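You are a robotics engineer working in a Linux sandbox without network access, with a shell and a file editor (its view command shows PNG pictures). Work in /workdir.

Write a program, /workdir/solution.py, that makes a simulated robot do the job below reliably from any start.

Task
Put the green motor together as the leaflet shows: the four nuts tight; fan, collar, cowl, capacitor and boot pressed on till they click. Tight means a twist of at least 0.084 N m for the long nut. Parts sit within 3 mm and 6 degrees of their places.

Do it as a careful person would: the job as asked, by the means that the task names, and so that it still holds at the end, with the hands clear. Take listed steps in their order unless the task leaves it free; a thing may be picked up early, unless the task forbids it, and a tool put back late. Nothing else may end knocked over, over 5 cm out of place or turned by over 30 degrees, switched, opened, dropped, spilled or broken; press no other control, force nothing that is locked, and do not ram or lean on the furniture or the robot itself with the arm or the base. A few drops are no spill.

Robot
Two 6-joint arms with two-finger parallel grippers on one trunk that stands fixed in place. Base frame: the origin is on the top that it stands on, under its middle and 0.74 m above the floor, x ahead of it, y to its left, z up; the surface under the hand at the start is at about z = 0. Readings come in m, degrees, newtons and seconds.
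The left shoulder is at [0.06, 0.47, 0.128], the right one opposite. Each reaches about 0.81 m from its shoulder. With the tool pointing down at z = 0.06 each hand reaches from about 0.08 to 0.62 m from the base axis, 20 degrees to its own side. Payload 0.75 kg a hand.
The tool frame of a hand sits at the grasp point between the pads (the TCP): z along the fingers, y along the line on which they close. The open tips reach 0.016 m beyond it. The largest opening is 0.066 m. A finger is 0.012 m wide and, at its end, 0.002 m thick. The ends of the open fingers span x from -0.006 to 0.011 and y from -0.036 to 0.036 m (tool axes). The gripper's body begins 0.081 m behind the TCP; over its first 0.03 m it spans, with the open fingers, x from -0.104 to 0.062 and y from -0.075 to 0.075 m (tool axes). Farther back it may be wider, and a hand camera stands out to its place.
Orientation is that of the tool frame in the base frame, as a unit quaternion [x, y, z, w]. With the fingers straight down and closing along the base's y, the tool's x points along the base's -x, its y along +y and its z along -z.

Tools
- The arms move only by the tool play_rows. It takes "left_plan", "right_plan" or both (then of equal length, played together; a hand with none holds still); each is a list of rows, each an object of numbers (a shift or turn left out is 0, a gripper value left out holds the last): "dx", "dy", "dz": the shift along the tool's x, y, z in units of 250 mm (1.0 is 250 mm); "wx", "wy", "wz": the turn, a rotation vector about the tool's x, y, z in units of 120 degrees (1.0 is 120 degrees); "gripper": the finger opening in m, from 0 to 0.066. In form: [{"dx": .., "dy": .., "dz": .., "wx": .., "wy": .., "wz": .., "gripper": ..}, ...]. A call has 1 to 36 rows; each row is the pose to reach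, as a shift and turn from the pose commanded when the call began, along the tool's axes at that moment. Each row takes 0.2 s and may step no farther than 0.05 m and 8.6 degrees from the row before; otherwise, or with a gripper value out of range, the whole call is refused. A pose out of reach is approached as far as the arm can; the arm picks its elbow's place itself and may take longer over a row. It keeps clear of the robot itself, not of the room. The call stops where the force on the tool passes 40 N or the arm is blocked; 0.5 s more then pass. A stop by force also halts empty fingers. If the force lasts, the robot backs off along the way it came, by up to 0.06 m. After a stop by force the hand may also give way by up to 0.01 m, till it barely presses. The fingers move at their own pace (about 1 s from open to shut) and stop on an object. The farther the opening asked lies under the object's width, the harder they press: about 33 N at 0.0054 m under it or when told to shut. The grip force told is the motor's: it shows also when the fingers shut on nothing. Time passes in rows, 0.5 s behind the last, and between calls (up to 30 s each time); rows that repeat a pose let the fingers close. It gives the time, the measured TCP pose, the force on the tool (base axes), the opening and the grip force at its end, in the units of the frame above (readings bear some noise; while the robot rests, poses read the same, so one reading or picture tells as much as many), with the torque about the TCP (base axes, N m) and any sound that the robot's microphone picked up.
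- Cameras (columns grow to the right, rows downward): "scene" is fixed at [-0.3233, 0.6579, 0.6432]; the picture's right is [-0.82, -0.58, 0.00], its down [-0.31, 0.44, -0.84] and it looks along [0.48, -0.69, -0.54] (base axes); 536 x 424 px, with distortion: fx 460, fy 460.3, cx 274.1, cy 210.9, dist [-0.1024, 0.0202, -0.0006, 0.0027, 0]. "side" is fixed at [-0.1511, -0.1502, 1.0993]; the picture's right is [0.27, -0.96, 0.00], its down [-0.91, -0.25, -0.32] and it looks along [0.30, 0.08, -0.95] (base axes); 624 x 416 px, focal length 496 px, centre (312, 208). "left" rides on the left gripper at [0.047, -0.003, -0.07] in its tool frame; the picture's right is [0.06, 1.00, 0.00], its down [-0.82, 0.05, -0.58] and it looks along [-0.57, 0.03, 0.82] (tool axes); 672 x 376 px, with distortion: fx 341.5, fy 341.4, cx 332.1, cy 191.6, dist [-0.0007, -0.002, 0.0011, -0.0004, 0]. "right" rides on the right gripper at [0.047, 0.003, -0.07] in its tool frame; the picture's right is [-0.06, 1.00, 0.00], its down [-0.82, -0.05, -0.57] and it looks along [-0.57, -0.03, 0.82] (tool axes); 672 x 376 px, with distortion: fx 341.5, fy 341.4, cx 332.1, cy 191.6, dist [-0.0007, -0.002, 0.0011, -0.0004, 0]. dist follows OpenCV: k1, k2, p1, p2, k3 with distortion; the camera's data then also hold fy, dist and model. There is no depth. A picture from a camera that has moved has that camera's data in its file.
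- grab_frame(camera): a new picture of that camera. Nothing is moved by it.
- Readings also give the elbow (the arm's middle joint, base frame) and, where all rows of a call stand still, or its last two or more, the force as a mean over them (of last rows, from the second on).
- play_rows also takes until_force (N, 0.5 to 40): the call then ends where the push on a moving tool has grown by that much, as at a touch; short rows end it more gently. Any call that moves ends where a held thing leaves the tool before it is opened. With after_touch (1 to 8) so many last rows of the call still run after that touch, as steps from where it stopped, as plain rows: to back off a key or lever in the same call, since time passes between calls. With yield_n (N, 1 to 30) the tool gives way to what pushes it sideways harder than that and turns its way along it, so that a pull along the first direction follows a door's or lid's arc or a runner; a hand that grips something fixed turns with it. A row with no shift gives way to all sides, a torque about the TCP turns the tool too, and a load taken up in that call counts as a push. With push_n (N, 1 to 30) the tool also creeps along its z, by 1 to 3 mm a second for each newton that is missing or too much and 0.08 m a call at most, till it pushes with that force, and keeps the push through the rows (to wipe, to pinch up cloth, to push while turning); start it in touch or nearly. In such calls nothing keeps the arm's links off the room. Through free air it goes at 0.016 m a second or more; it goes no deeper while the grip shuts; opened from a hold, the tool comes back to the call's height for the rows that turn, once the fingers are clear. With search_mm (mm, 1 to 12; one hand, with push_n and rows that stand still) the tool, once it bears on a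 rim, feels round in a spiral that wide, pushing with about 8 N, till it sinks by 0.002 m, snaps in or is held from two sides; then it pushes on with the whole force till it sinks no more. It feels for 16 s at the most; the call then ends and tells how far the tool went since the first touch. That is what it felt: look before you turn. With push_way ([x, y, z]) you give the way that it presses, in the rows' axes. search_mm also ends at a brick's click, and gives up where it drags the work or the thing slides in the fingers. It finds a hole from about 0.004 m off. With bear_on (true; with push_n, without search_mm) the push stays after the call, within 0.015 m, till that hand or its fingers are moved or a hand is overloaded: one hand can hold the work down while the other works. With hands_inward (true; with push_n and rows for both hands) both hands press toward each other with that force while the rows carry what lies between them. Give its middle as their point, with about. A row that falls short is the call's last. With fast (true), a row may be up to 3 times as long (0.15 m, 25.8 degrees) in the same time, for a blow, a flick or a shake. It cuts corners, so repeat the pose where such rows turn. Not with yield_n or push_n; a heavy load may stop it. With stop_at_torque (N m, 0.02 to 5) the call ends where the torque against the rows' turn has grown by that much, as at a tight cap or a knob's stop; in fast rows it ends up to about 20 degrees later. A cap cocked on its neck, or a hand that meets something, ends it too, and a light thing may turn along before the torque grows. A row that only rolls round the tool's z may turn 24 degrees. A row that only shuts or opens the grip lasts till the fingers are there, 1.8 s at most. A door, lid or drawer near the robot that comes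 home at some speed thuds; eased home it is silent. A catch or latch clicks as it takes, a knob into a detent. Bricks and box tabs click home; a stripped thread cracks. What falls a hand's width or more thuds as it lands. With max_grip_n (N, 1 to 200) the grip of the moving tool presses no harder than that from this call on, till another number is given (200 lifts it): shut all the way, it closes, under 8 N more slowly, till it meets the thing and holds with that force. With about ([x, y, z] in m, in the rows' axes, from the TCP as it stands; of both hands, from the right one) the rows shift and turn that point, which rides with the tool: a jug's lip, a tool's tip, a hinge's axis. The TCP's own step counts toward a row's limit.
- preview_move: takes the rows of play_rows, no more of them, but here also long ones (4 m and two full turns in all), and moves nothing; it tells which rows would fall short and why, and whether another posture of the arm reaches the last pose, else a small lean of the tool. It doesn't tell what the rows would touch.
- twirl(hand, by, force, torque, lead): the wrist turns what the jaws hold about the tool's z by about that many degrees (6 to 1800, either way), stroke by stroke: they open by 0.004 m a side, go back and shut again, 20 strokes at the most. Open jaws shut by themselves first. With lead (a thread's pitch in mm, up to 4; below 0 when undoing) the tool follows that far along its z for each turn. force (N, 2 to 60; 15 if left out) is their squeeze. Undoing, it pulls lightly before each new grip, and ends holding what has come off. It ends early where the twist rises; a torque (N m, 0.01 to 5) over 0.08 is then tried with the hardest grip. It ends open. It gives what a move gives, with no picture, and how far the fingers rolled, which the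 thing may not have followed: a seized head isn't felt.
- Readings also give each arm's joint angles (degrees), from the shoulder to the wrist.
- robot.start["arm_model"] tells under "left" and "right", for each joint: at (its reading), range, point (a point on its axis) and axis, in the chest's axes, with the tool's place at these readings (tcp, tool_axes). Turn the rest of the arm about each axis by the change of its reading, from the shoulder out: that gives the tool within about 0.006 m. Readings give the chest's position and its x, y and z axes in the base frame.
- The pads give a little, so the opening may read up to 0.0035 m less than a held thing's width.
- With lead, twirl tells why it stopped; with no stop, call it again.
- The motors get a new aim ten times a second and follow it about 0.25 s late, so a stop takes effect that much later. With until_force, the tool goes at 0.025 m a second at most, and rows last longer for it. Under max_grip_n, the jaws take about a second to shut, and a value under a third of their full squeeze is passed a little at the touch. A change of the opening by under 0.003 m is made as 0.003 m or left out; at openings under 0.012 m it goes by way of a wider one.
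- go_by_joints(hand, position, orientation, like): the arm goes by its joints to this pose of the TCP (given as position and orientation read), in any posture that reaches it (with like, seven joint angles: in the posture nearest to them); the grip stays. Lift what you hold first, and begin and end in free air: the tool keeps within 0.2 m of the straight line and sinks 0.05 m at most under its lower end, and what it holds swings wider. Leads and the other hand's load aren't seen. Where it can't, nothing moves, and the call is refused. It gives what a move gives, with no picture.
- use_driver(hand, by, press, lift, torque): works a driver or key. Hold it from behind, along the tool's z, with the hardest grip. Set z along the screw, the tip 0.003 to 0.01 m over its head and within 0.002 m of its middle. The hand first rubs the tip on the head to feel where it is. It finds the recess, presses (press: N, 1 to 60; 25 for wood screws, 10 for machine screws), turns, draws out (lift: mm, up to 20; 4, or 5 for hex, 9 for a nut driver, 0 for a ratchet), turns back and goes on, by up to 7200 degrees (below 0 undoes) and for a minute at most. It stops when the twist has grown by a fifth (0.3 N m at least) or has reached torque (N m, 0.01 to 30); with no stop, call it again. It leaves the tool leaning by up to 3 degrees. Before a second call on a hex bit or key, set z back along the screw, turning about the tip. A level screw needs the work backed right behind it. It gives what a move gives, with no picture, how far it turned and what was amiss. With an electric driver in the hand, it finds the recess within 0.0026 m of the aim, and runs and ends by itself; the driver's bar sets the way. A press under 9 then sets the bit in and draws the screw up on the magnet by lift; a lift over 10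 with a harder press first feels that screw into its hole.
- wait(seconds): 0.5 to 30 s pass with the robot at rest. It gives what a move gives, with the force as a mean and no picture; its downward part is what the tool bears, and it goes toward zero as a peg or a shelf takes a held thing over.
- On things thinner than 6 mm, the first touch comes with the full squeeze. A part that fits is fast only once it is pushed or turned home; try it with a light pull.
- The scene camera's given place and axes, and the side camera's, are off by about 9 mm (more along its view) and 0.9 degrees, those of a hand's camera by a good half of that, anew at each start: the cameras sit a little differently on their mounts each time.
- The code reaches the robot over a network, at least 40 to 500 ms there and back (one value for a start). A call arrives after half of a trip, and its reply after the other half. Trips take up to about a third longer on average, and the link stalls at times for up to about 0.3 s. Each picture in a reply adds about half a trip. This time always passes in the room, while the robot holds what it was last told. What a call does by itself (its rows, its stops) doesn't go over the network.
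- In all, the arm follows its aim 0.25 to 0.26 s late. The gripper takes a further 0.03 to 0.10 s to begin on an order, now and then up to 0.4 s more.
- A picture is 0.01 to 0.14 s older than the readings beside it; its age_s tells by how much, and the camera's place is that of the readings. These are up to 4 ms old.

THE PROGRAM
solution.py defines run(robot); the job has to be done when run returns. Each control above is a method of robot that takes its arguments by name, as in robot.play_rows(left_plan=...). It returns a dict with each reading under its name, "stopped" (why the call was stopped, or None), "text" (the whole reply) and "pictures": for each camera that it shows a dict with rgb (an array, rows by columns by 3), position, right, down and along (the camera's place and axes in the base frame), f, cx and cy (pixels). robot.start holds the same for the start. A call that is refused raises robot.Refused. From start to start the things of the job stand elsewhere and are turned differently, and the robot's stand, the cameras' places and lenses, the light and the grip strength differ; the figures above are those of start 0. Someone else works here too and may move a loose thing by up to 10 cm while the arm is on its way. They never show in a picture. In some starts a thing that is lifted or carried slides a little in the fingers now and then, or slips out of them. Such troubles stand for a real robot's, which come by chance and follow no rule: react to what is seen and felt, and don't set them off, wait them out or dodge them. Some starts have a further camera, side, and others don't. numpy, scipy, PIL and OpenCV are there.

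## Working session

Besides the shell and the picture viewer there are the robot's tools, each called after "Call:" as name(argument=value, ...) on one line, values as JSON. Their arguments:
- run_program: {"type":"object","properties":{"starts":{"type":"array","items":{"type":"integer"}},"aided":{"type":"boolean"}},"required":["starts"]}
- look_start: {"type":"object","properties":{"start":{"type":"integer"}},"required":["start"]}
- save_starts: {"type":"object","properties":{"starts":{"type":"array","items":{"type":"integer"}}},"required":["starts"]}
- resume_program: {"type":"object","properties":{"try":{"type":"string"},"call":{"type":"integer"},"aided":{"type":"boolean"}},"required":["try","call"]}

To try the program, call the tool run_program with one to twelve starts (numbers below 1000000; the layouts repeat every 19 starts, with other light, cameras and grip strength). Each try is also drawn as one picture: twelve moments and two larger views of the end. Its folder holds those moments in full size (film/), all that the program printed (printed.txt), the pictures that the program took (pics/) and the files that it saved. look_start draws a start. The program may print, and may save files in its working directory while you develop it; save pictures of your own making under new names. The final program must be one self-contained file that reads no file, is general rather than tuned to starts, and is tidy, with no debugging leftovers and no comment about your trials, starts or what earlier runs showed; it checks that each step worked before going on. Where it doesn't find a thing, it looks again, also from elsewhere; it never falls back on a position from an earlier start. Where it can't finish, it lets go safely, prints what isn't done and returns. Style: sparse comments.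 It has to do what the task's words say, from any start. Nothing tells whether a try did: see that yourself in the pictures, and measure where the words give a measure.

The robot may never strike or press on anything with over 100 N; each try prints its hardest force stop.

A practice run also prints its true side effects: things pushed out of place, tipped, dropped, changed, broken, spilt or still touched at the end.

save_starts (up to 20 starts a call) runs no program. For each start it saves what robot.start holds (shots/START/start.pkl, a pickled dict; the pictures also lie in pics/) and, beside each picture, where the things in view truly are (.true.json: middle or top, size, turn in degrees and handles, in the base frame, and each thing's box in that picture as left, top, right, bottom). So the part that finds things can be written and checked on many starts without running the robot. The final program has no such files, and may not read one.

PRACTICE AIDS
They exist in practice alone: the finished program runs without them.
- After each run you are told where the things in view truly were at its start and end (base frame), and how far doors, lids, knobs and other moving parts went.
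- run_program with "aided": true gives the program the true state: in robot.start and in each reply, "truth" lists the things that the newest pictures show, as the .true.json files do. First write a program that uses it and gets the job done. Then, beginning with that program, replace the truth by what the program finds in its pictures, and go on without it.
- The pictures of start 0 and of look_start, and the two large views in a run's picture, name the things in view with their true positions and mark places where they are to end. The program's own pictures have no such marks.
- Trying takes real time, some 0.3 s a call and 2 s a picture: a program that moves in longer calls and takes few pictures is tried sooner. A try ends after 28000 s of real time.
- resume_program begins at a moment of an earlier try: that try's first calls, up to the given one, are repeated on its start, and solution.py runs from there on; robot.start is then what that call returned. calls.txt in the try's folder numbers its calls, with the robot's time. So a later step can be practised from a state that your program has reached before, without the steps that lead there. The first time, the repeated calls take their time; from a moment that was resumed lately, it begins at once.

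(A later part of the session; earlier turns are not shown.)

```bash
cd /workdir; cat src/f_arm.py; cat src/z_dev.py
```

```text
# ---------------------------------------------------------------- moving

PLAY = np.array([0.29, 0.18, 0.5, 0.2, 0.22, 0.27])
PLAY_UNDER_LOAD = np.array([0, 0.06, 0, 0, 0, 0])
SAG = np.array([0, 0.12, 0.12, 0.4, 0.4, 0])
GIVE = np.array([0.2, 0.2, 0.2, 0.4, 0.4, 0])
SCATTER = 0.1
OPEN = 66.0
LEAST_ELBOW = 27.0


def pointing(yaw, tilt):
    """Tool axes with the camera's view along yaw and the fingers tilted that way."""
    return rz(yaw) @ ry(-tilt) @ DOWN


def backed(tool, by):
    return shifted(tool, -by * tool[:3, 2])


class Arm(Linkage):
    """Drives an arm to true poses, allowing for the sag and the friction of its joints."""

    def __init__(self, robot, side, estimate):
        super().__init__(side, robot.start, estimate)
        self.robot = robot
        self.command = None
        self.way = np.ones(6)
        self.bias = {-1: np.zeros(6), 1: np.zeros(6)}
        self.held = self.seen = self.gauge = None
        self.reply, self.clicks, self.slipped, self.failures = robot.start, 0, False, []

    @property
    def grip(self):
        """The pose of the held part in the tool's frame."""
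        return self.mount @ self.seen

    @property
    def burden(self):
        return self.held and (self.held.kind, self.grip)

    @property
    def home(self):
        return self.chain.joints(self.station(35, 230, 280))

    def station(self, bearing, radius, level, tilt=0.0, roll=0.0):
        """A pose by its bearing from the shoulder, counted from straight ahead toward the other arm."""
        yaw = bearing * self.chain.sign
        return pose(self.chain.shoulder * [1, 1, 0] + around(radius, yaw, level), pointing(yaw + roll, tilt))

    def take(self, reply):
        self.reply = self.listen(reply)
        self.read(reply)
        return reply

    def listen(self, reply):
        sounds = str(reply.get("heard"))
        self.clicks += sounds.count("snap") + sounds.count("click") - sounds.count("pop")
        return reply

    def lag(self, q, way):
        moments = self.chain.moments(q, self.load)
        return (SAG * moments - way * (PLAY + PLAY_UNDER_LOAD * np.abs(moments))
                + (1 + way) / 2 * self.bias[1] + (1 - way) / 2 * self.bias[-1])

    def reach(self, tool):
        """The joints for a pose, or None if they would be out of range."""
        q = self.chain.joints(tool)
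        return q if (np.abs(q - LIMITS.mean(1)) < np.ptp(LIMITS, axis=1) / 2 - 6).all() and q[2] > LEAST_ELBOW else None

    def sync(self):
        """Gives the arm a known command near where it stands."""
        q = self.q - self.lag(self.q, np.zeros(6))
        q[2] = max(q[2], 16)
        tool = self.nominal.tool(q)
        try:
            self.take(self.robot.go_by_joints(hand=self.side, position=(tool[:3, 3] / 1000).tolist(),
                                              orientation=Rotation.from_matrix(tool[:3, :3]).as_quat().tolist()))
            self.command = q
        except self.robot.Refused:
            self.command = self.q - self.lag(self.q, np.zeros(6))

    def rows(self, commands, grip=None):
        start, rows = self.nominal.tool(self.command), []
        for q, width in zip(commands, np.broadcast_to(np.array(grip, object), len(commands))):
            step = step_between(start, self.nominal.tool(q)) / np.repeat([250, 120], 3)
            rows.append(dict(zip(("dx", "dy", "dz", "wx", "wy", "wz"), map(float, step))))
            if width is not None:
                rows[-1]["gripper"] = float(np.clip(width, 0, OPEN)) / 1000
        return rows

    def send(self, commands, grip=None, **options):
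        """Plays joint commands; tells whether the arm went through all of them."""
        for first in range(0, len(commands), 36):
            batch = commands[first:first + 36]
            reply = self.take(self.robot.play_rows(**{self.side + "_plan": self.rows(batch, grip)}, **options))
            self.command = batch[-1].copy()
            stopped = reply["stopped"] or any("out of reach" in key for key in reply)
            if stopped:
                note("stopped", self.side, reply["stopped"], [reply[k] for k in reply if "out of reach" in k])  # dev
                self.command = self.q.copy()
            barely = self.held and (self.held.kind.base is SEAL or self.gauge < 6)
            if self.held and self.width < self.gauge - 5 or barely and "left the tool" in str(stopped):
                self.slipped = True
                raise Trouble("the %s has slipped out of the fingers" % self.held.kind.name)
            if stopped:
                return False
        return True

    def follow(self, path, grip=None, free=True, relax=False):
        """Goes through true joint angles. In free air it relaxes idle joints and learns how far the others trail."""
        here, commands, moved = self.q.copy(), [], np.zeros(6, bool)
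        command = here - self.lag(here, np.zeros(6)) if free or relax else self.command
        for joints in path:
            goal = joints - self.deviation(joints - self.errors[:6])
            going = np.abs(goal - here) > 0.04
            self.way = np.where(going, np.sign(goal - here), self.way)
            command = np.where(going, goal - self.lag(goal, self.way), command)
            command[2] = max(command[2], 14)
            here, moved = np.where(going, goal, here), moved | going
            commands.append(command)
        if not self.send(commands, grip):
            self.sync()
            raise Trouble("the %s hand was stopped on its way" % self.side)
        if free:
            error = np.clip(self.q - here, -0.6, 0.6) * moved
            for way in (-1, 1):
                self.bias[way] += error * np.where(self.way == way, 0.35, 0.1)

    def line(self, goal, step=8.0, start=None):
        """Joints along a straight line to a pose."""
        start = self.tool if start is None else start
        move = step_between(start, goal)
        count = int(max(norm(move[:3]) / step, norm(move[3:]) / 5)) + 1
        return [self.chain.joints(nudged(start, move * k / count)) for k in range(1, count + 1)]

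    def glide(self, goal, step=8.0, start=None, free=True):
        self.follow(self.line(goal, step, start), free=free)

    def point_slopes(self, point):
        """Shift of a point that rides with the tool, and the tool's turn, for one degree of each joint."""
        slopes = self.chain.jacobian(self.joints)
        slopes[:3] += np.radians(np.cross(slopes[3:].T, self.tool[:3, :3] @ point)).T
        return slopes

    def settle(self, goal, point, within, gap=0.0, tries=8):
        """Corrects till a point that rides with the tool lies at its goal, or where a plunge of gap leads there.

        Each joint that moves stops a little at random, so as few are used as will do.
        within holds the tolerances across, upward, in lean and in turn.
        """
        for attempt in range(tries + 1):
            slopes, tool = self.point_slopes(point), self.tool
            miss = np.r_[carry(goal, point) - carry(tool, point), turn_of(goal[:3, :3] @ tool[:3, :3].T)]
            weigh = np.eye(6)
            if gap:
                weigh[[0, 1, 3, 4], 2] = -slopes[[0, 1, 3, 4], 1] / slopes[2, 1]
                miss += gap * slopes[:, 1] / slopes[2, 1]
            note("settle", attempt, weigh @ miss)  # dev
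            weigh /= np.repeat(within, (2, 1, 2, 1))[:, None]
            slopes, miss = weigh @ slopes, weigh @ miss
            if attempt == tries or max(norm(miss[:2]), abs(miss[2]), norm(miss[3:5]), abs(miss[5])) < 1:
                return
            options = []
            for use in map(np.array, list(itertools.product((0, 1), repeat=6))[1:]):
                change = np.linalg.solve((slopes * use).T @ (slopes * use) + 0.05 * np.eye(6), use * (slopes.T @ miss))
                options.append((((SCATTER * slopes * use) ** 2).sum() + ((slopes @ change - miss) ** 2).sum(), tuple(change)))
            self.follow([self.joints + min(options)[1]])

    def plunge(self, point, depth):
        """Lowers a point by the shoulder alone, which keeps its aim."""
        change = np.eye(6)[1] * depth / -self.point_slopes(point)[2, 1]
        shares = np.linspace(0, 1, int(abs(depth) / 2) + 2)
        self.follow([self.joints + change * share for share in shares], free=False, relax=True)

    def wiggle(self, stuck):
        """Circles the hand by its wrist, ever wider while it is stuck; the rest of the arm keeps pressing."""
        middle = self.command.copy()
        for radius in (0.5, 0.75, 1.0):
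            if stuck():
                self.send([middle + np.r_[0, 0, 0, around(radius, angle)[:2], 0] for angle in range(0, 420, 30)] + [middle])
                note("wiggled", radius, self.tool[:3, 3], self.force)  # dev

    def push(self, point, force):
        """Presses straight down at a point, each joint wound up by its share of the force."""
        twists = -force * np.degrees(self.point_slopes(point)[2]) / 1000
        command = self.q - self.lag(self.q, np.clip(twists, -1, 1)) + GIVE * twists
        return self.send(list(np.linspace(self.command, command, 5)[1:]) + [command] * 2)

    def rolls(self, angle, pace=23.9):
        """Commands that turn the hand clockwise by that angle."""
        goal = self.command + np.eye(6)[5] * self.chain.sign * angle
        return list(np.linspace(self.command, goal, int(abs(angle) / pace) + 2)[1:])

    def leeway(self, tool, width):
        """Asks the robot how much nearer to the mast or the arm's own base a low pose might be."""
        place, shoulder, most = tool[:3, 3] * [1, 1, 0], self.chain.shoulder * [1, 1, 0], 15.0
        by_mast = norm(place) < 170 or place[0] < 40 and place[1] * shoulder[1] < 0
        if tool[2, 3] > 120 or not by_mast and norm(place - shoulder) > 280:
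            return most
        inward = unit(-place if by_mast else shoulder - place)
        over = self.chain.joints(shifted(backed(tool, 80), 80 * UP))
        path = [*np.linspace(self.joints, self.home, 4)[1:], *np.linspace(self.home, over, 6)[1:],
                *(self.chain.joints(shifted(tool, by * inward)) for by in (-most, most))]
        rows = self.rows([q - self.deviation(q) - self.lag(q, np.zeros(6)) for q in path])
        text = self.robot.preview_move(**{self.side + "_plan": rows})["text"]
        note("leeway", self.side, tool[:3, 3], 180 - lean_of(tool), text[:130])  # dev
        short = re.search(r"row %d:.*?short by ([\d.]+) m" % len(rows), text)
        if not short and "%d (row" % len(rows) in text and "other arm" not in text:
            return -most
        wider = (min(width, 45) - min(self.width, 45)) / 4 * by_mast
        return most - 1000 * float(short[1] if short and "other arm" not in text else 0) - wider

    def open_to(self, width, squeeze=200):
        self.send([self.command], grip=width, max_grip_n=squeeze)

    def pinch(self, width):
        """Feels for a soft thing, then closes just so far that it is this wide, with the fingertips free of the bench."""
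        force = lambda: self.reply[self.side + "_finger_force"]
        for _ in range(3):
            self.open_to(width - 2)
            felt = force() > 2.1
            note("probe", self.width, force())  # dev
            self.open_to(width + 5)
            if felt:
                break
            self.plunge((PAD, 0, TIP), 1.2)
        aim = width - 0.2
        for left in range(7, -1, -1):
            self.open_to(aim)
            note("pinch", aim, self.width, force())  # dev
            rubs, there = self.width > width - 0.25 and force() > 2.1, abs(self.width - width) < 0.25
            if there and not rubs and force() > 0.15 or not left:
                break
            width -= 0.25 * (there and not rubs)
            aim += 0.7 * (width - self.width) * (not rubs)
            self.open_to(width + 5)
            if rubs:
                self.plunge((PAD, 0, TIP), -1.0)

    def picture(self):
        view = View(self.listen(self.robot.grab_frame(camera=self.side))["pictures"][self.side])
        view.arm, view.q = self, self.q
        self.aim(view)
        return view

    def aim(self, view):
        view.camera = self.camera
        view.screens = [(fingers(round(self.width)), inverse(self.mount))]
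        if self.held:
            view.screens.append((self.held.kind.solids, self.seen))

    def paced(self, path, speed=28.0):
        """Picks rows along a fine path so that the arm starts and stops gently."""
        tools = [self.chain.tool(q) for q in path]
        steps = [step_between(a, b) for a, b in zip(tools, tools[1:])]
        gone = np.r_[0, np.cumsum([max(norm(s[:3]) / speed, norm(s[3:]) / 6.5, 1e-6) for s in steps])]
        count = int(gone[-1]) + 3
        rate = np.minimum(np.minimum(np.arange(1, count + 1), np.arange(count, 0, -1)) / 3, 1)
        marks = np.cumsum(rate) / rate.sum() * gone[-1]
        return list(np.array([np.interp(marks, gone, column) for column in np.array(path).T]).T)


class Room:
    """What the hands must keep clear of, as points with a margin each."""
    FIXED = np.vstack([cloud(MAST, 10), cloud(PEDESTALS, 14)])

    def __init__(self, world, skip=()):
        things = [t for t in world.present() if t not in skip]
        groups = [(self.FIXED, 4.0)] + [(carry(t.pose, t.kind.cloud), 15.0 if t.kind is LEAFLET else 0.0) for t in things]
        self.points = np.vstack([points for points, _ in groups]).astype(np.float32)
        self.margins = np.concatenate([np.full(len(points), margin) for points, margin in groups])

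    def clearance(self, tool, width, load=None, most=30.0):
        """The least gap round the hand; load is the kind and the in-hand pose of what it carries."""
        local = (self.points - np.float32(tool[:3, 3])) @ np.float32(tool[:3, :3])
        x, y, z = local.T
        near = (np.abs(x + 20) < 135) & (np.abs(y) < 125) & (np.abs(z + 50) < 220)
        local, margins, gap = local[near], self.margins[near], most
        x, y, z = local.T
        for block in fingers(round(width)) + BODY:
            low, high = block.corners.min(0) - gap - 15, block.corners.max(0) + gap + 15
            close = (x > low[0]) & (x < high[0]) & (y > low[1]) & (y < high[1]) & (z > low[2]) & (z < high[2])
            if close.any():
                gap = min(gap, (block.distance(local[close]) - margins[close]).min())
        gap = min(gap, 3 * carry(tool, np.vstack([block.corners for block in BODY]))[:, 2].min())
        if load and len(local):
            kind, grip = load
            own = carry(inverse(grip), local)
            outside = np.maximum(norm(own[:, :2], axis=1) - kind.radius, np.abs(own[:, 2] - kind.height / 2) - kind.height / 2)
            gap = min(gap, (outside - margins).min())
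        return gap

    def route(self, arm, goal, width):
        """Stretches of joint angles that lead to a pose without touching anything, or None."""
        load, ends = arm.burden, [arm.tool, goal]
        slack = [self.clearance(tool, width, load) for tool in ends]

        def bottom(tool):
            return carry(tool, carry(arm.grip, arm.held.kind.cloud) if load else [(0, 0, TIP)])[:, 2].min()

        floor = min(20.0, *(bottom(end) - 4 for end in ends))
        bend = max(LIMITS[4, 1] - 4, arm.joints[4] + 1)

        def safe(path, margin):
            if np.abs(np.diff(path, axis=0)).max(initial=0) > 45:
                return False
            for i in np.argsort(np.arange(len(path)) * 0.618 % 1):
                tool = arm.chain.tool(path[i])
                need = min(margin, *(gap - 1.5 + margin / 120 * norm((tool - end)[:3, 3]) for gap, end in zip(slack, ends)))
                if path[i][2] < 13 or path[i][4] > bend:
                    return False
                if bottom(tool) < floor or self.clearance(tool, width, load, margin + 1) < need:
                    return False
            return True

        def through(*tools):
            return [arm.chain.joints(tools[0])] + [q for a, b in zip(tools, tools[1:]) for q in arm.line(b, 10, a)]

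        @lru_cache(None)
        def leg(end, level, aside, margin):
            """The way between an end and a raised pose, nearer to the shoulder or farther ahead, if it is free."""
            start, (inward, ahead) = ends[end], aside
            home, rise = (arm.chain.shoulder - start[:3, 3]) * [1, 1, 0], max(level - start[2, 3], 0)
            if norm(home) - inward < 120 * bool(inward):
                return None
            top = shifted(start, inward * unit(home) + (ahead, 0, rise))
            while arm.chain.joints(top)[2] < LEAST_ELBOW - 2:
                top = shifted(top, 5 * unit(home))
            top = arm.chain.tool(np.minimum(arm.chain.joints(top), (180, 180, 180, 180, LIMITS[4, 1] - 8, 180)))
            paths = (through(start, shifted(start, first * UP), top) for first in (0, 20, 35, 55) if first <= rise)
            return next((path for path in paths if safe(path, margin)), None)

        def lowered(across):
            """The way out and across for a load, which is raised no sooner than it has to be."""
            tools = [arm.chain.tool(q) for q in across]
            drops = [tools[0][2, 3] - ends[0][2, 3]]
            for tool in tools:
                tries = np.arange(drops[-1], 0, -10)
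                drops.append(next((by for by in tries if safe([arm.chain.joints(shifted(tool, -by * UP))], 22)), 0))
            low, by = [tools[-1]], 0
            for tool, most in zip(tools[-2::-1], drops[-2::-1]):
                by = min(most, by + 2 * norm((tool - low[0])[:2, 3]))
                low.insert(0, shifted(tool, -by * UP))
            return through(ends[0], low[0]), through(*low)

        levels = min(end[2, 3] for end in ends) + np.array([0, 30, 60, 90, 120, 150, 190, 230, 270])
        asides = ((0, 0), (70, 0), (140, 0), (210, 0), (0, 100))
        options = itertools.product(levels[levels < 380], asides, asides, (18, 10, 5))
        for level, a, b, margin in sorted(options, key=lambda o: o[0] + 0.6 * sum(o[1] + o[2]) - 40 * o[3]):
            out, back = leg(0, level, a, margin), leg(1, level, b, margin)
            if out and back:
                across = list(np.linspace(out[-1], back[-1], int(np.abs(back[-1] - out[-1]).max() / 1.5) + 2))
                if safe(across, margin):
                    note("route", level, a, b, margin, slack)  # dev
                    if load and safe(sum(low := lowered(across), []), margin):
                        out, across = low
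                    return [path for path in (out, across, back[::-1]) if np.abs(path[-1] - path[0]).max() > 0.3]
        return None
import os, pickle, time, traceback, io
np.set_printoptions(precision=2, suppress=True, linewidth=220)
DEV = dict(log=None, calls=0, clock=0.0, pic=0, truth=None, dir='.', draw=True)
def note(*a):
    if DEV['log'] is None: DEV['log'] = open(DEV['dir'] + '/log.txt', 'w', buffering=1)
    print('[%d %.0fs]' % (DEV['calls'], DEV['clock']), *[round(float(x), 2) if isinstance(x, (float, np.floating)) else x for x in a], file=DEV['log'])
def note_fit(view, thing, fit):
    view.__dict__.setdefault('tried', []).append((thing, fit))
def note_view(bench, view):
    tried = view.__dict__.get('tried', [])
    note('view', view.number, view.arm.side, ' | '.join('%s %.2f/%.1f/%.1f%s' % (t.kind.name[-6:], f.score, f.share, f.paint, ' s%.0f' % f.surprise * int(f.surprise > 8) if t in view.fits and hasattr(f, 'surprise') else '' if t in view.fits else ' X%.0f' % getattr(f, 'surprise', 0)) for t, f in tried if f.count > 20 and (f.share > 0.25 or f.count > 50) and t.state != 'held'))
    if not DEV['draw']: return
    im = cv2.resize((255 * (view.rgb[:, :, ::-1] / 255.) ** 0.8).astype(np.uint8), None, fx=2, fy=2, interpolation=cv2.INTER_CUBIC)
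    for f in {id(f): f for f in [f for _, f in tried] + list(view.fits.values())}.values():
        if f.count >= 10 and hasattr(f, 'hits') and len(f.hits) == len(f.points):
            for p, h in zip(view.project(carry(f.place, f.points)), f.hits):
                cv2.circle(im, tuple(int(v) for v in ((p + 0.5) * 2 - 0.5) * 16), 14, (0, 255, 0) if h else (0, 0, 255), -1, cv2.LINE_AA, 4)
    os.makedirs(DEV['dir'] + '/o', exist_ok=True)
    cv2.imwrite(DEV['dir'] + '/o/%03d.jpg' % view.number, im[::-1, ::-1])
    view.tried = []
NAMES = {'rotor': 'cleaned rotor', 'bearing': 'bearing', 'fan': 'cooling fan', 'capacitor': 'motor capacitor'}
def note_truth(kind):
    for t in DEV['truth'] or []:
        if NAMES.get(kind.name, kind.name) in t['name'] and (kind is not NUT or t['centre'][2] > 0.05): note('  truth', t['name'], [round(1000 * c) for c in t['centre']], 'z', t['foot_top_z'], 'yaw', t['yaw'], 'tilt', t['tilt'], {k: v for k, v in t.items() if k not in ('name', 'centre', 'size', 'yaw', 'tilt', 'foot_top_z', 'box')} or '')
def note_world(bench):
    for t in bench.world.present():
        s = np.sqrt(np.abs(np.diag(bench.world.filter.spread)[t.span]))
        note('  thing', t.kind.name, t.state, 'MISSED' * int(t.missed), t.pose[:3, 3], 'yaw %.1f lean %.1f' % (heading(t.pose[:, 0]), lean_of(t.pose)), s[:3])
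    for a in bench.arms: note('  arm', a.side, a.errors[:12], a.mount[:3, 3], step_between(a.nominal.base, a.chain.base), a.bias[-1], a.bias[1])
def _slim(self): return {k: v for k, v in self.__dict__.items() if k in ('rgb', 'size', 'focal', 'centre', 'lens')}
View.__getstate__ = _slim
class Saver(pickle.Pickler):
    def persistent_id(self, o):
        if isinstance(o, Kind): return o.name + '~' * o.on_side + '^' * isinstance(o, Inverted)
        if isinstance(o, Recorder): return '#robot'
        if isinstance(o, type) and globals().get(o.__name__) is o and o.__module__ == Kind.__module__: return '@' + o.__name__
        if isinstance(o, dict) and 'pictures' in o: return '#reply'
class Loader(pickle.Unpickler):
    def persistent_load(self, k):
        if k == '#robot': return DEV['robot']
        if k == '#reply': return {}
        if k[0] == '@': return globals()[k[1:]]
        v = next(v for v in globals().values() if isinstance(v, Kind) and v.name == k.rstrip('~^'))
        return v.lying if k[-1] == '~' else v.inverted if k[-1] == '^' else v
def checkpoint(bench, name):
    note('=====', name, 'cpu %.0f real %.0f' % (time.process_time(), time.time() - DEV['t0']))
    with open(DEV['dir'] + '/state_%s_%d.pkl' % (name.replace(' ', ''), DEV['calls']), 'wb') as f: Saver(f).dump(bench)
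    if OPTS.get('stop') == name.replace(' ', ''): raise KeyboardInterrupt
class Recorder:
    def __init__(self, robot):
        self.r, self.Refused, self.start = robot, robot.Refused, robot.start
        self.n = 0; self.f = open(DEV['dir'] + '/rec000.pkl', 'wb'); pickle.dump(robot.start, self.f)
    def __getattr__(self, name):
        def call(**kw):
            DEV['calls'] += 1
            if self.f.tell() > 30e6: self.n += 1; self.f.close(); self.f = open(DEV['dir'] + '/rec%03d.pkl' % self.n, 'wb')
            try: d = getattr(self.r, name)(**kw)
            except self.Refused as e:
                note('REFUSED', name, e); pickle.dump((name, kw, e.args), self.f); raise
            pickle.dump((name, kw, d), self.f); self.f.flush()
            DEV['clock'] = d.get('clock', DEV['clock'])
            if name == 'grab_frame': DEV['truth'] = d.get('truth')
            if name == 'preview_move': return d
            odd = {k: v for k, v in d.items() if v and not k.startswith(('left_', 'right_', 'chest')) and 'allow a turn' not in k and not k.startswith(('stopped in','arm_model','stops so')) and k not in ('text', 'clock', 'truth', 'pictures', 'taken')}
            if odd: note('reply', name, odd)
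            return d
        return call
_View_init = View.__init__
def _init(self, p): _View_init(self, p); self.number = DEV['calls']
View.__init__ = _init
_run = run
def run(robot):
    DEV['t0'] = time.time()
    DEV['robot'] = robot = Recorder(robot)
    try:
        if 'state' in OPTS:
            DEV['calls'] = int(OPTS['state'].split('_')[-1][:-4])
            bench = Loader(open('/workdir/runs/' + OPTS['state'], 'rb')).load()
            globals().get('experiment', Job.work)(bench)
        elif 'exp' in OPTS: experiment(Job(robot))
        else: _run(robot)
    except KeyboardInterrupt: note('stopped by option')
    except Exception:
        note(traceback.format_exc()); print(traceback.format_exc()[-600:])
    note('END cpu %.0f real %.0f' % (time.process_time(), time.time() - DEV['t0']))
```

```bash
cd /workdir; cat src/g_scene.py; ls runs | tail -30
```

```text
# ---------------------------------------------------------------- looking about

LOOSE = (BLOCK, ROTOR, SHIELD, COWL, FAN, BOOT, CAPACITOR, BEARING, SLINGER, SEAL, COLLAR, SPACER, NUT)


class Bench:
    """Both arms and what they know of the bench."""

    def __init__(self, robot):
        self.robot = robot
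        self.world = World()
        self.arms = [Arm(robot, side, self.world.filter) for side in SIDES]
        self.left, self.right = self.arms
        self.housing = self.cup = None
        self.lens, self.random = {}, np.random.default_rng(0)
        for kind in LOOSE + (NUT,) * 3:
            self.world.add(kind, pose(), "lost")

    def outward(self, arm, point):
        return heading(point[:2] - arm.chain.shoulder[:2])

    def park(self, arm):
        home = arm.chain.tool(arm.home)
        if norm((arm.tool - home)[:3, 3]) > 30:
            self.travel(arm, home)

    def travel(self, arm, goal, grip=None, skip=()):
        """Takes a hand to a pose round whatever is in the way."""
        other = self.arms[arm is self.left]
        if norm((other.tool - goal)[:3, 3]) < 380 and not other.held:
            self.park(other)
        stretches = Room(self.world, skip).route(arm, goal, max(arm.width, grip or 0))
        if stretches is None:
            raise Trouble("no free way for the %s hand" % arm.side)
        rows = [row for stretch in stretches for row in arm.paced(stretch, 20 if arm.load > 0.3 else 28)]
        arm.follow(rows or [arm.chain.joints(goal)], grip)

    def look(self, arm, discover=True):
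        view = arm.picture()
        view.gripped = arm.held and self.feel(view)
        self.study(view, discover)
        return view

    def feel(self, view):
        """Fits the held part in a picture, also where it has slid or swung; tells whether it was found."""
        arm, best = view.arm, None
        kind, view.screens = arm.held.kind, view.screens[:1]
        others = self.world.in_front(view, kind, arm.seen)
        pivot = inverse(arm.grip) @ pose((kind.pad, 0, TIP - 4))

        def spread_of(slip, slide, swing):
            own = variances(slip, 0.4, slip, 0.5, swing, min(swing, 5))
            return transfer(pivot) @ own @ transfer(pivot).T + variances(0, 0, slide, 0, 0, 0)

        def fitted(start, *spread):
            """A fit with its merit; a part neither climbs nor hangs below the fingers, and a long slide needs a clear picture."""
            fit = locate(view, kind, start, spread_of(*spread), others)
            move = view.camera[:3, :3] @ (carry(fit.place, kind.middle) - carry(arm.seen, kind.middle))
            possible = move[2] < 6 and carry(arm.mount @ fit.place, kind.cloud)[:, 2].min() < TIP + 1
            fit.merit = fit.score * possible - 0.12 * ramp(norm(move), 2, 6)
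            note("feel", kind.name, spread[0], fit.score, fit.paint, step_between(arm.grip, arm.mount @ fit.place))  # dev
            return fit

        for k, spread in enumerate(((0.5, 0.4, 1), (1.2, 3, 4), (3.5, 4, 14), (2, 3, 8), (1, 1.5, 3))):
            fit = fitted(best.place if k > 2 else arm.seen, *spread)
            if best is None or fit.merit > 0 and fit.score > best.score + (0.08 if k < 3 else 0.04):
                best = fit
            if best.score > 0.72:
                break
        for swing in (25, -25, 50, -50, 75, -75) * (best.score < 0.5 or kind is ROTOR.lying):
            fit = fitted(arm.seen @ pivot @ pose(axes=ry(swing)) @ inverse(pivot), 2, 3, 10)
            if fit.merit > 0.44 and fit.score > best.score:
                best = fit
        note_fit(view, arm.held, best)  # dev
        if best.merit > 0.44:
            arm.seen = best.place
        arm.aim(view)
        return best.merit > 0.44

    def study(self, view, discover=True):
        """Brings everything that a picture shows up to date."""
        world = self.world
        view.clutter = world.shapes(view, world.present())
        distance = lambda thing: norm(thing.middle - view.camera[:3, 3])
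        for thing in sorted(world.present(), key=lambda t: distance(t) / t.kind.size):
            kind, middle = thing.kind, carry(inverse(view.camera), thing.middle)
            size = kind.size * view.focal[0] / distance(thing)
            if kind is LEAFLET or thing in view.fits or middle[2] < 20 or size < 9 or not view.inside(view.project(middle), -size):
                continue
            loose = thing.state == "loose"
            if loose and thing.fallen and kind.twin and size > 22:
                world.either_way(view, thing)
            fit = world.match(view, thing)
            shown = fit.count > 20 and (fit.share > 0.25 or fit.count > 50)
            good = shown and (fit.support > 0.55 and fit.merit > (0.9 if thing.missed else 0.72) if loose else fit.score > 0.55)
            good = good and world.accept(view, thing, fit)
            if not good and loose and fit.share > 0.5 and size > 22:
                wide = world.match(view, thing, variances(4, 4, 2, 1, 1, 5))
                note("wide", kind.name, fit.score, wide.score, wide.merit, step_between(thing.pose, view.camera @ wide.place))  # dev
                if wide.merit > 0.95 and wide.share > 0.5:
                    world.filter.reset(thing, STANDING + variances(0, 0, 1, 0, 0, 0))
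                    fit, good = wide, world.accept(view, thing, wide)
            if good:
                view.fits[thing], thing.missed = fit, False
                sight = lambda eye: unit(eye - thing.middle)
                if thing.glimpse is None or fit.merit > 0.9 and size > 13 and sight(thing.glimpse) @ sight(view.camera[:3, 3]) < 0.96:
                    thing.glimpse, thing.last = None, thing.middle
            elif loose and fit.share > 0.8 and size > 13:
                world.miss(thing)
            if loose and shown and fit.merit < 0.95:
                view.doubts[thing] = fit.merit
            note_fit(view, thing, fit)  # dev
        if discover:
            self.find_more(view)
        note_view(self, view)  # dev

    @contextmanager
    def recall(self, view):
        """Puts an earlier picture where the arm is now known to have stood."""
        arm, now = view.arm, view.arm.q
        arm.stand(view.q)
        arm.aim(view)
        yield view
        arm.stand(now)

    def find_more(self, view):
        world = self.world
        (block,), (rotor,) = world.of(BLOCK), world.of(ROTOR)
        for fit in world.discover(view, STAND)[:1] if rotor.missed else ():
            world.put(block, BLOCK, upright(view.camera @ fit.place))
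            world.accept(view, block, fit)
            world.put(rotor, ROTOR, shifted(block.pose, ROTOR_IN_BLOCK * UP), variances(2, 2, 0.3, 1, 1, 0.1))
            note("found stand", block.pose[:2, 3], fit.score, fit.paint)  # dev
        for kind in filter(self.lacking, LOOSE):
            gone = [t for t in world.of(kind) if t.missed and t.last is not None]
            stances = ([kind] * (kind not in (BLOCK, ROTOR) or not rotor.missed) + [kind.lying] * bool(gone)
                       + [kind.inverted] * any(t.fallen for t in gone))
            found = [(fit, stance) for stance in filter(None, stances) for fit in world.discover(view, stance)]
            for fit, stance in sorted(found, key=lambda pair: -pair[0].merit):
                self.enter(view, stance, fit)

    def enter(self, view, kind, fit):
        """Books a fit as a part that is lacking, also in place of another that suits the picture less."""
        world, place = self.world, view.camera @ fit.place
        place = upright(place, world.ground(place[:3, 3]) * (kind.size < 35))
        gap = lambda thing: norm((thing.pose - place)[:2, 3])
        beaten = [t for t, merit in view.doubts.items() if gap(t) < 0.3 * (kind.width + t.kind.width) and merit < fit.merit - 0.12]
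        taken = Room(world, beaten + [t for t in world.things if t.missed]).points - place[:3, 3]
        mistakes = sum(other is kind and norm(carry(place, kind.middle) - spot) < 8 for other, spot in world.decoys)
        sight = view.camera[:3, 3] - carry(place, kind.middle)
        if unit(sight)[2] < 0.5 or kind.size * view.focal[0] / norm(sight) < (10 if kind.on_side else 8):
            return
        if fit.merit < 0.8 + 0.15 * mistakes or norm(taken[np.abs(taken[:, 2] - 10) < 8, :2], axis=1).min() < 0.3 * kind.width + 2:
            return
        for thing in beaten:
            note("beaten", thing.kind.name, view.doubts[thing])  # dev
            thing.state, thing.missed = "lost", True
        for thing in sorted((t for t in world.of(kind) if t.missed), key=lambda t: 20 if t.last is None else norm(t.last - place[:3, 3]))[:1]:
            note("found", kind.name, type(kind).__name__, place[:3, 3], heading(place[:, 0]), fit.score, fit.paint)  # dev
            world.put(thing, kind, place, glimpse=view.camera[:3, 3])
            view.doubts.pop(thing, None)
            if fit.merit < 0.95:
                view.doubts[thing] = fit.merit
            if world.accept(view, thing, fit):
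                view.fits[thing] = fit

    def calibrate(self, arm):
        """Learns the errors of an arm from its fingers and from views of the housing."""
        world, views, mounted = self.world, [], 0
        for bearing, radius, level in ((77, 300, 270), (60, 300, 290), (92, 300, 290), (75, 220, 330), (75, 370, 290)):
            self.travel(arm, arm.station(bearing, radius, level, 5), OPEN)
            view = self.lens[arm.side] = arm.picture()
            if not mounted:
                arm.mount = inverse(arm.nominal.tool(arm.q)) @ view.told
                mounted += world.calibrate_mount(view)
                arm.aim(view)
            fit = next((f for f in world.discover(view, HOUSING) if f.score > 0.66), None) if not self.housing else None
            if fit:
                place = upright(view.camera @ fit.place)
                place = place @ pose(axes=rz(-90 * round(heading(place[:, 0]) / 90)))
                self.housing = world.add(HOUSING, place, "fixed", variances(30, 30, 0.1, 0.05, 0.05, 10))
                fit = world.match(view, self.housing)
            elif self.housing:
                fit = max((world.match(view, self.housing, variances([spread] * 3, [spread / 10] * 3))
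                           for spread in (0, 3, 8)), key=lambda f: f.score)
            note("first look", arm.side, mounted, fit and fit.score)  # dev
            if mounted and fit and fit.score > 0.66 and world.accept(view, self.housing, fit):
                break
        else:
            raise Trouble("the housing was not found")
        centre = self.housing.pose[:3, 3]
        yaw = self.outward(arm, centre)
        for back, level, roll, tilt in ((75, 225, 0, 0), (45, 215, 45, 10), (45, 215, -45, 10), (125, 220, 0, 20)):
            self.travel(arm, pose(centre - around(back, yaw + roll) + level * UP, pointing(yaw + roll, tilt)))
            views.append(self.look(arm, discover=False))
        return views

    def find_cup(self, views):
        spots = [self.housing.pose @ pose(around(CUP_RADIUS, angle)) for angle in range(0, 360, 90)]
        merits = np.zeros(4)
        for view in views:
            for i, spot in enumerate(spots):
                place = inverse(view.camera) @ spot
                fit = locate(view, CUP, place, variances(0.7, 0.7, 0.7, 0.3, 0.3, 0.3), self.world.in_front(view, CUP, place))
                merits[i] += fit.count * (fit.score - 0.5)
        note("cup", merits)  # dev
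        if merits.max() < 10:
            raise Trouble("the capacitor's cup was not found")
        self.cup = self.world.add(CUP, spots[merits.argmax()], "fixed")
        self.world.filter.reset(self.cup, variances(0.4, 0.4, 0.3, 0.05, 0.05, 0.05), self.housing)

    def find_leaflet(self, views):
        """Places the leaflet where its border has paper inside and something darker outside."""
        share = np.linspace(-1, 1, 9)
        border = np.array([(210 * s, 0) for s in share[1:-1]] * 2 + [(210 * w, 130 + 110 * s) for w in (-1, 1) for s in share])
        inward = np.array([(0, 1)] * 14 + [(1, 0)] * 9 + [(-1, 0)] * 9)
        board = np.array([(0, 1, 0), unit((135, 0, 265))])

        def pixels(view, poses, own):
            flat = (own[:, 0] + 1j * own[:, 1]) * np.exp(1j * np.radians(poses[:, 2:])) + poses[:, :1] + 1j * poses[:, 1:2]
            seen = carry(inverse(view.camera), np.dstack([flat.real, flat.imag, own[:, 2] + 0 * flat.real]))
            return np.where(seen[..., 2:] > 30, view.project(seen), -9).astype(np.float32)

        def merit(poses, depth):
            total = np.zeros(len(poses))
            for view in views:
                light = ramp(view.tones[2] * (view.tones[1] < 0.3), 1.1, 1.3)
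                layers = np.float32(np.dstack([light, ~view.cover(view.screens, 4)]))
                for batch in np.array_split(np.arange(len(poses)), 12):
                    inner, outer = (cv2.remap(layers, pixels(view, poses[batch], (border + by * inward) @ board), None,
                                              cv2.INTER_NEAREST) for by in (depth, -depth))
                    total[batch] += ((inner - outer)[..., 0] * (inner * outer)[..., 1]).sum(1)
            return total

        poses = np.mgrid[220:520:10.0, -220:221:12.0, -24:25:4.0].reshape(3, -1).T
        best = poses[merit(poses, 11).argmax()]
        poses = best + np.mgrid[-16:17:2.0, -18:19:3.0, -5:5.1:1.0].reshape(3, -1).T
        merits = merit(poses, 4)
        x, y, yaw = poses[merits.argmax()]
        note("leaflet", x, y, yaw, merits.max())  # dev
        if merits.max() > 10:
            self.world.add(LEAFLET, pose((x, y, 0), rz(yaw)), "fixed")

    def survey(self):
        for arm in self.arms:
            arm.sync()
        for arm in self.arms:
            arm.follow(arm.paced(np.linspace(arm.joints, arm.home, 30)), OPEN)
        views = []
        for arm in (self.right, self.left):
            views += self.calibrate(arm)
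            self.park(arm)
        for view in views:
            view.camera = view.arm.chain.tool(view.q + view.arm.deviation(view.q)) @ view.arm.mount
        self.find_cup(views)
        self.find_leaflet(views)
        for view in views:
            with self.recall(view):
                self.study(view)
        self.seek(LOOSE, views)

    def watch(self, point, count=3, distances=(60, 110)):
        """Gives pictures of a point, each from another side."""
        used = []
        for _ in range(count):
            room, options = Room(self.world), []
            for arm, yaw, back in itertools.product(self.arms, range(0, 360, 20), distances):
                axes = pointing(yaw, 5)
                tool = pose(point - axes @ (-back / 1.6, 0, back), axes)
                if not arm.held and arm.reach(tool) is not None and room.clearance(tool, OPEN) > 12:
                    camera = tool @ arm.mount
                    hidden_share = screened([(t.kind.solids, inverse(camera) @ t.pose) for t in self.world.present()],
                                            carry(inverse(camera), point + around(14, range(0, 360, 45), 3))).mean()
                    novelty = min([abs(wrap(yaw - other)) for other in used] + [70])
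                    options.append((norm((tool - arm.tool)[:3, 3]) / 5 + back / 3 + 100 * hidden_share - 2 * novelty, yaw, arm, tool))
            if not options:
                return
            _, yaw, arm, tool = min(options, key=lambda option: option[0])
            used.append(yaw)
            self.travel(arm, tool, OPEN)
            yield self.look(arm)

    def confirm(self, thing):
        """Takes a closer look at a thing that has been seen only once."""
        for _ in self.watch(thing.middle, 2, (100, 140)):
            if thing.glimpse is None or thing.missed:
                return
        self.world.miss(thing)

    def lacking(self, kind):
        return any(thing.missed for thing in self.world.of(kind))

    def coverage(self, view, spots):
        """How well a picture would show a small thing at each of these spots."""
        seen = carry(inverse(view.camera), spots)
        pixels = view.project(seen)
        shown = view.inside(pixels, 20) & (seen[:, 2] > 50)
        mask = view.cover(view.screens + self.world.shapes(view, [t for t in self.world.present() if t.kind.height > 20]), 12)
        shown[shown] = ~mask[tuple(pixels[shown].astype(int).T[::-1])]
        return shown * ramp(norm(seen, axis=1), 460, 300) * ramp((view.camera[2, 3]) / norm(seen, axis=1), 0.55, 0.8)

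    def seek(self, kinds, views=(), most=16):
        """Looks at what has been seen least of the bench till all things of these kinds are found."""
        spots = np.mgrid[-130:445:12.0, -528:529:12.0, 8:9].reshape(3, -1).T
        unseen = np.where(cKDTree(Room.FIXED).query(spots)[0] > 15, 1.0, 0.0)
        for view in views:
            unseen *= 1 - 0.85 * self.coverage(view, spots)
        for _ in range(most):
            wanted = [kind for kind in kinds if self.lacking(kind)]
            if not wanted:
                return True
            likely = np.where((np.abs(spots[:, 1]) < 420) & (spots[:, 0] < 390), 1.0, 0.2)
            for thing in self.world.things:
                if thing.kind.base in wanted and thing.missed and thing.last is not None:
                    away = norm((spots - thing.last)[:, :2], axis=1)
                    likely += 20 * np.exp(-(away / 110) ** 4) + 4 * np.exp(-(away / 220) ** 2)
            options, room = [], Room(self.world)
            for arm in [arm for arm in self.arms if not arm.held]:
                view = copy.copy(self.lens[arm.side])
                view.screens = [(fingers(OPEN), inverse(arm.mount))]
                grid = itertools.product(range(-5, 135, 15), range(140, 540, 65), (-60, 0, 60))
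                for bearing, radius, roll in list(grid) + self.random.uniform(-1, 1, 3) * (7, 30, 25):
                    tool = arm.station(bearing, radius, 215 + 45 * self.lacking(ROTOR), -10, roll)
                    if arm.reach(tool) is not None and norm(tool - arm.tool) > 15 and room.clearance(tool, OPEN) > 22:
                        view.camera = tool @ arm.mount
                        gain = (likely * unseen * self.coverage(view, spots)).sum()
                        options.append((gain / (1 + norm((tool - arm.tool)[:3, 3]) / 900), arm, tool))
            _, arm, tool = max(options, key=lambda option: option[0])
            note("seek", [k.name for k in wanted], arm.side, tool[:3, 3], _)  # dev
            self.travel(arm, tool, OPEN)
            unseen *= 1 - 0.85 * self.coverage(self.look(arm), spots)
        return False


def upright(place, level=0.0):
    return pose((*place[:2, 3], level), rz(heading(place[:, 0])))
031_start77
031_start78
031_start79
031_start80
031_start81
031_start82
032_start100
032_start101
032_start102
032_start103
032_start104
032_start105
032_start106
032_start107
032_start108
032_start109
032_start110
032_start111
033_start112
033_start113
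033_start114
033_start115
033_start116
033_start117
033_start118
033_start119
033_start120
033_start121
033_start122
033_start123
```

```bash
cd /workdir; ls runs/033_start113 | head -20; ls runs/033_start113/pics | sed -n '1,400p' | awk -F_ '$1>=870 && $1<=960' | grep png | tr '\n' ' '; sed -n '830,885p' runs/033_start113/calls.txt | cut -c1-220; cat dev/mont.py
```

```text
calls.txt
film
film.png
pics
printed.txt
solution.py
830 1375.9 s preview_move
831 1376.0 s preview_move
832 1383.2 s play_rows
833 1383.2 s grab_frame
834 1385.1 s play_rows
835 1385.1 s grab_frame
836 1386.9 s play_rows
837 1387.0 s grab_frame
838 1389.2 s play_rows
839 1391.0 s play_rows
840 1391.1 s grab_frame
841 1397.8 s play_rows
842 1397.9 s grab_frame
843 1399.4 s play_rows
844 1400.3 s play_rows
845 1400.4 s grab_frame
846 1401.8 s play_rows
847 1402.6 s play_rows
848 1403.4 s play_rows
849 1403.5 s grab_frame
850 1405.9 s play_rows
851 1406.0 s grab_frame
852 1408.2 s play_rows
853 1409.6 s play_rows
854 1411.2 s play_rows
855 1412.0 s go_by_joints
856 1412.0 s grab_frame
857 1415.1 s play_rows
858 1415.2 s grab_frame
859 1417.1 s play_rows
860 1417.2 s grab_frame
861 1419.0 s play_rows
862 1419.1 s grab_frame
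863 1420.3 s play_rows
864 1422.1 s play_rows
865 1423.9 s play_rows
866 1425.7 s play_rows
867 1427.4 s play_rows
868 1429.2 s play_rows
869 1431.0 s play_rows
870 1432.7 s play_rows
871 1433.9 s play_rows
872 1435.0 s play_rows
873 1436.6 s play_rows
874 1437.4 s go_by_joints
875 1437.5 s grab_frame
876 1439.7 s play_rows
877 1439.8 s grab_frame
878 1441.8 s play_rows
879 1441.8 s grab_frame
880 1443.7 s play_rows
881 1443.7 s grab_frame
882 1444.9 s play_rows
883 1446.7 s play_rows
884 1448.5 s play_rows
885 1450.2 s play_rows
import sys,cv2,numpy as np,os
# mont.py out cols scale rot files...
out,cols,sc,rot=sys.argv[1],int(sys.argv[2]),float(sys.argv[3]),int(sys.argv[4])
ims=[]
for f in sys.argv[5:]:
    im=cv2.imread(f)
    if rot: im=im[::-1,::-1]
    im=cv2.resize(im,None,fx=sc,fy=sc,interpolation=cv2.INTER_CUBIC if sc>1 else cv2.INTER_AREA)
    cv2.putText(im,os.path.basename(f)[:-4],(4,14),0,0.5,(0,255,255),1); ims.append(im)
h=max(i.shape[0] for i in ims); w=max(i.shape[1] for i in ims)
ims=[cv2.copyMakeBorder(i,0,h-i.shape[0],0,w-i.shape[1],0) for i in ims]
while len(ims)%cols: ims.append(np.zeros_like(ims[0]))
cv2.imwrite(out,np.vstack([np.hstack(ims[i:i+cols]) for i in range(0,len(ims),cols)]))
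```

```bash
cd /workdir; ls runs/033_start113/pics | grep png | wc -l; ls runs/033_start113/pics | grep png | tail -150 | head -40 | tr '\n' ' '; grep -c grab_frame runs/033_start113/calls.txt; awk '/grab_frame/{n++; if ($1>=828 && $1<=882) print n, $0}' runs/033_start113/calls.txt; cat runs/033_start113/printed.txt | tail -5
```

```text
353
218_left.png 221_left.png 223_left.png 271_left.png 273_left.png 280_left.png 282_left.png 285_left.png 288_left.png 290_left.png 293_left.png 301_left.png 303_left.png 350_left.png 355_left.png 357_left.png 359_left.png 362_left.png 364_left.png 367_left.png 369_left.png 372_left.png 420_left.png 424_left.png 426_left.png 428_left.png 431_left.png 436_left.png 440_left.png 442_left.png 455_left.png 457_left.png 459_left.png 462_left.png 470_left.png 475_left.png 479_left.png 481_left.png 483_left.png 486_left.png 349
182 833 1383.2 s grab_frame
183 835 1385.1 s grab_frame
184 837 1387.0 s grab_frame
185 840 1391.1 s grab_frame
186 842 1397.9 s grab_frame
187 845 1400.4 s grab_frame
188 849 1403.5 s grab_frame
189 851 1406.0 s grab_frame
190 856 1412.0 s grab_frame
191 858 1415.2 s grab_frame
192 860 1417.2 s grab_frame
193 862 1419.1 s grab_frame
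194 875 1437.5 s grab_frame
195 877 1439.8 s grab_frame
196 879 1441.8 s grab_frame
197 881 1443.7 s grab_frame
Stopped: the boot does not go home
Not done: boot
```

```bash
cd /workdir; export OMP_NUM_THREADS=1; f=$(ls runs/033_start113/pics/*.png | awk -F/ '{split($NF,a,"_"); print a[1]+0, $0}' | sort -n | awk '$1>0{print $2}' | sed -n '186,197p'); echo $f | tr ' ' '\n' | xargs -n1 basename | tr '\n' ' '; python dev/mont.py v/a.png 3 0.9 1 $f
```

```text
898_right.png 901_right.png 905_right.png 907_right.png 912_right.png 914_right.png 916_right.png 918_right.png 931_right.png 933_right.png 935_right.png 937_right.png 
```

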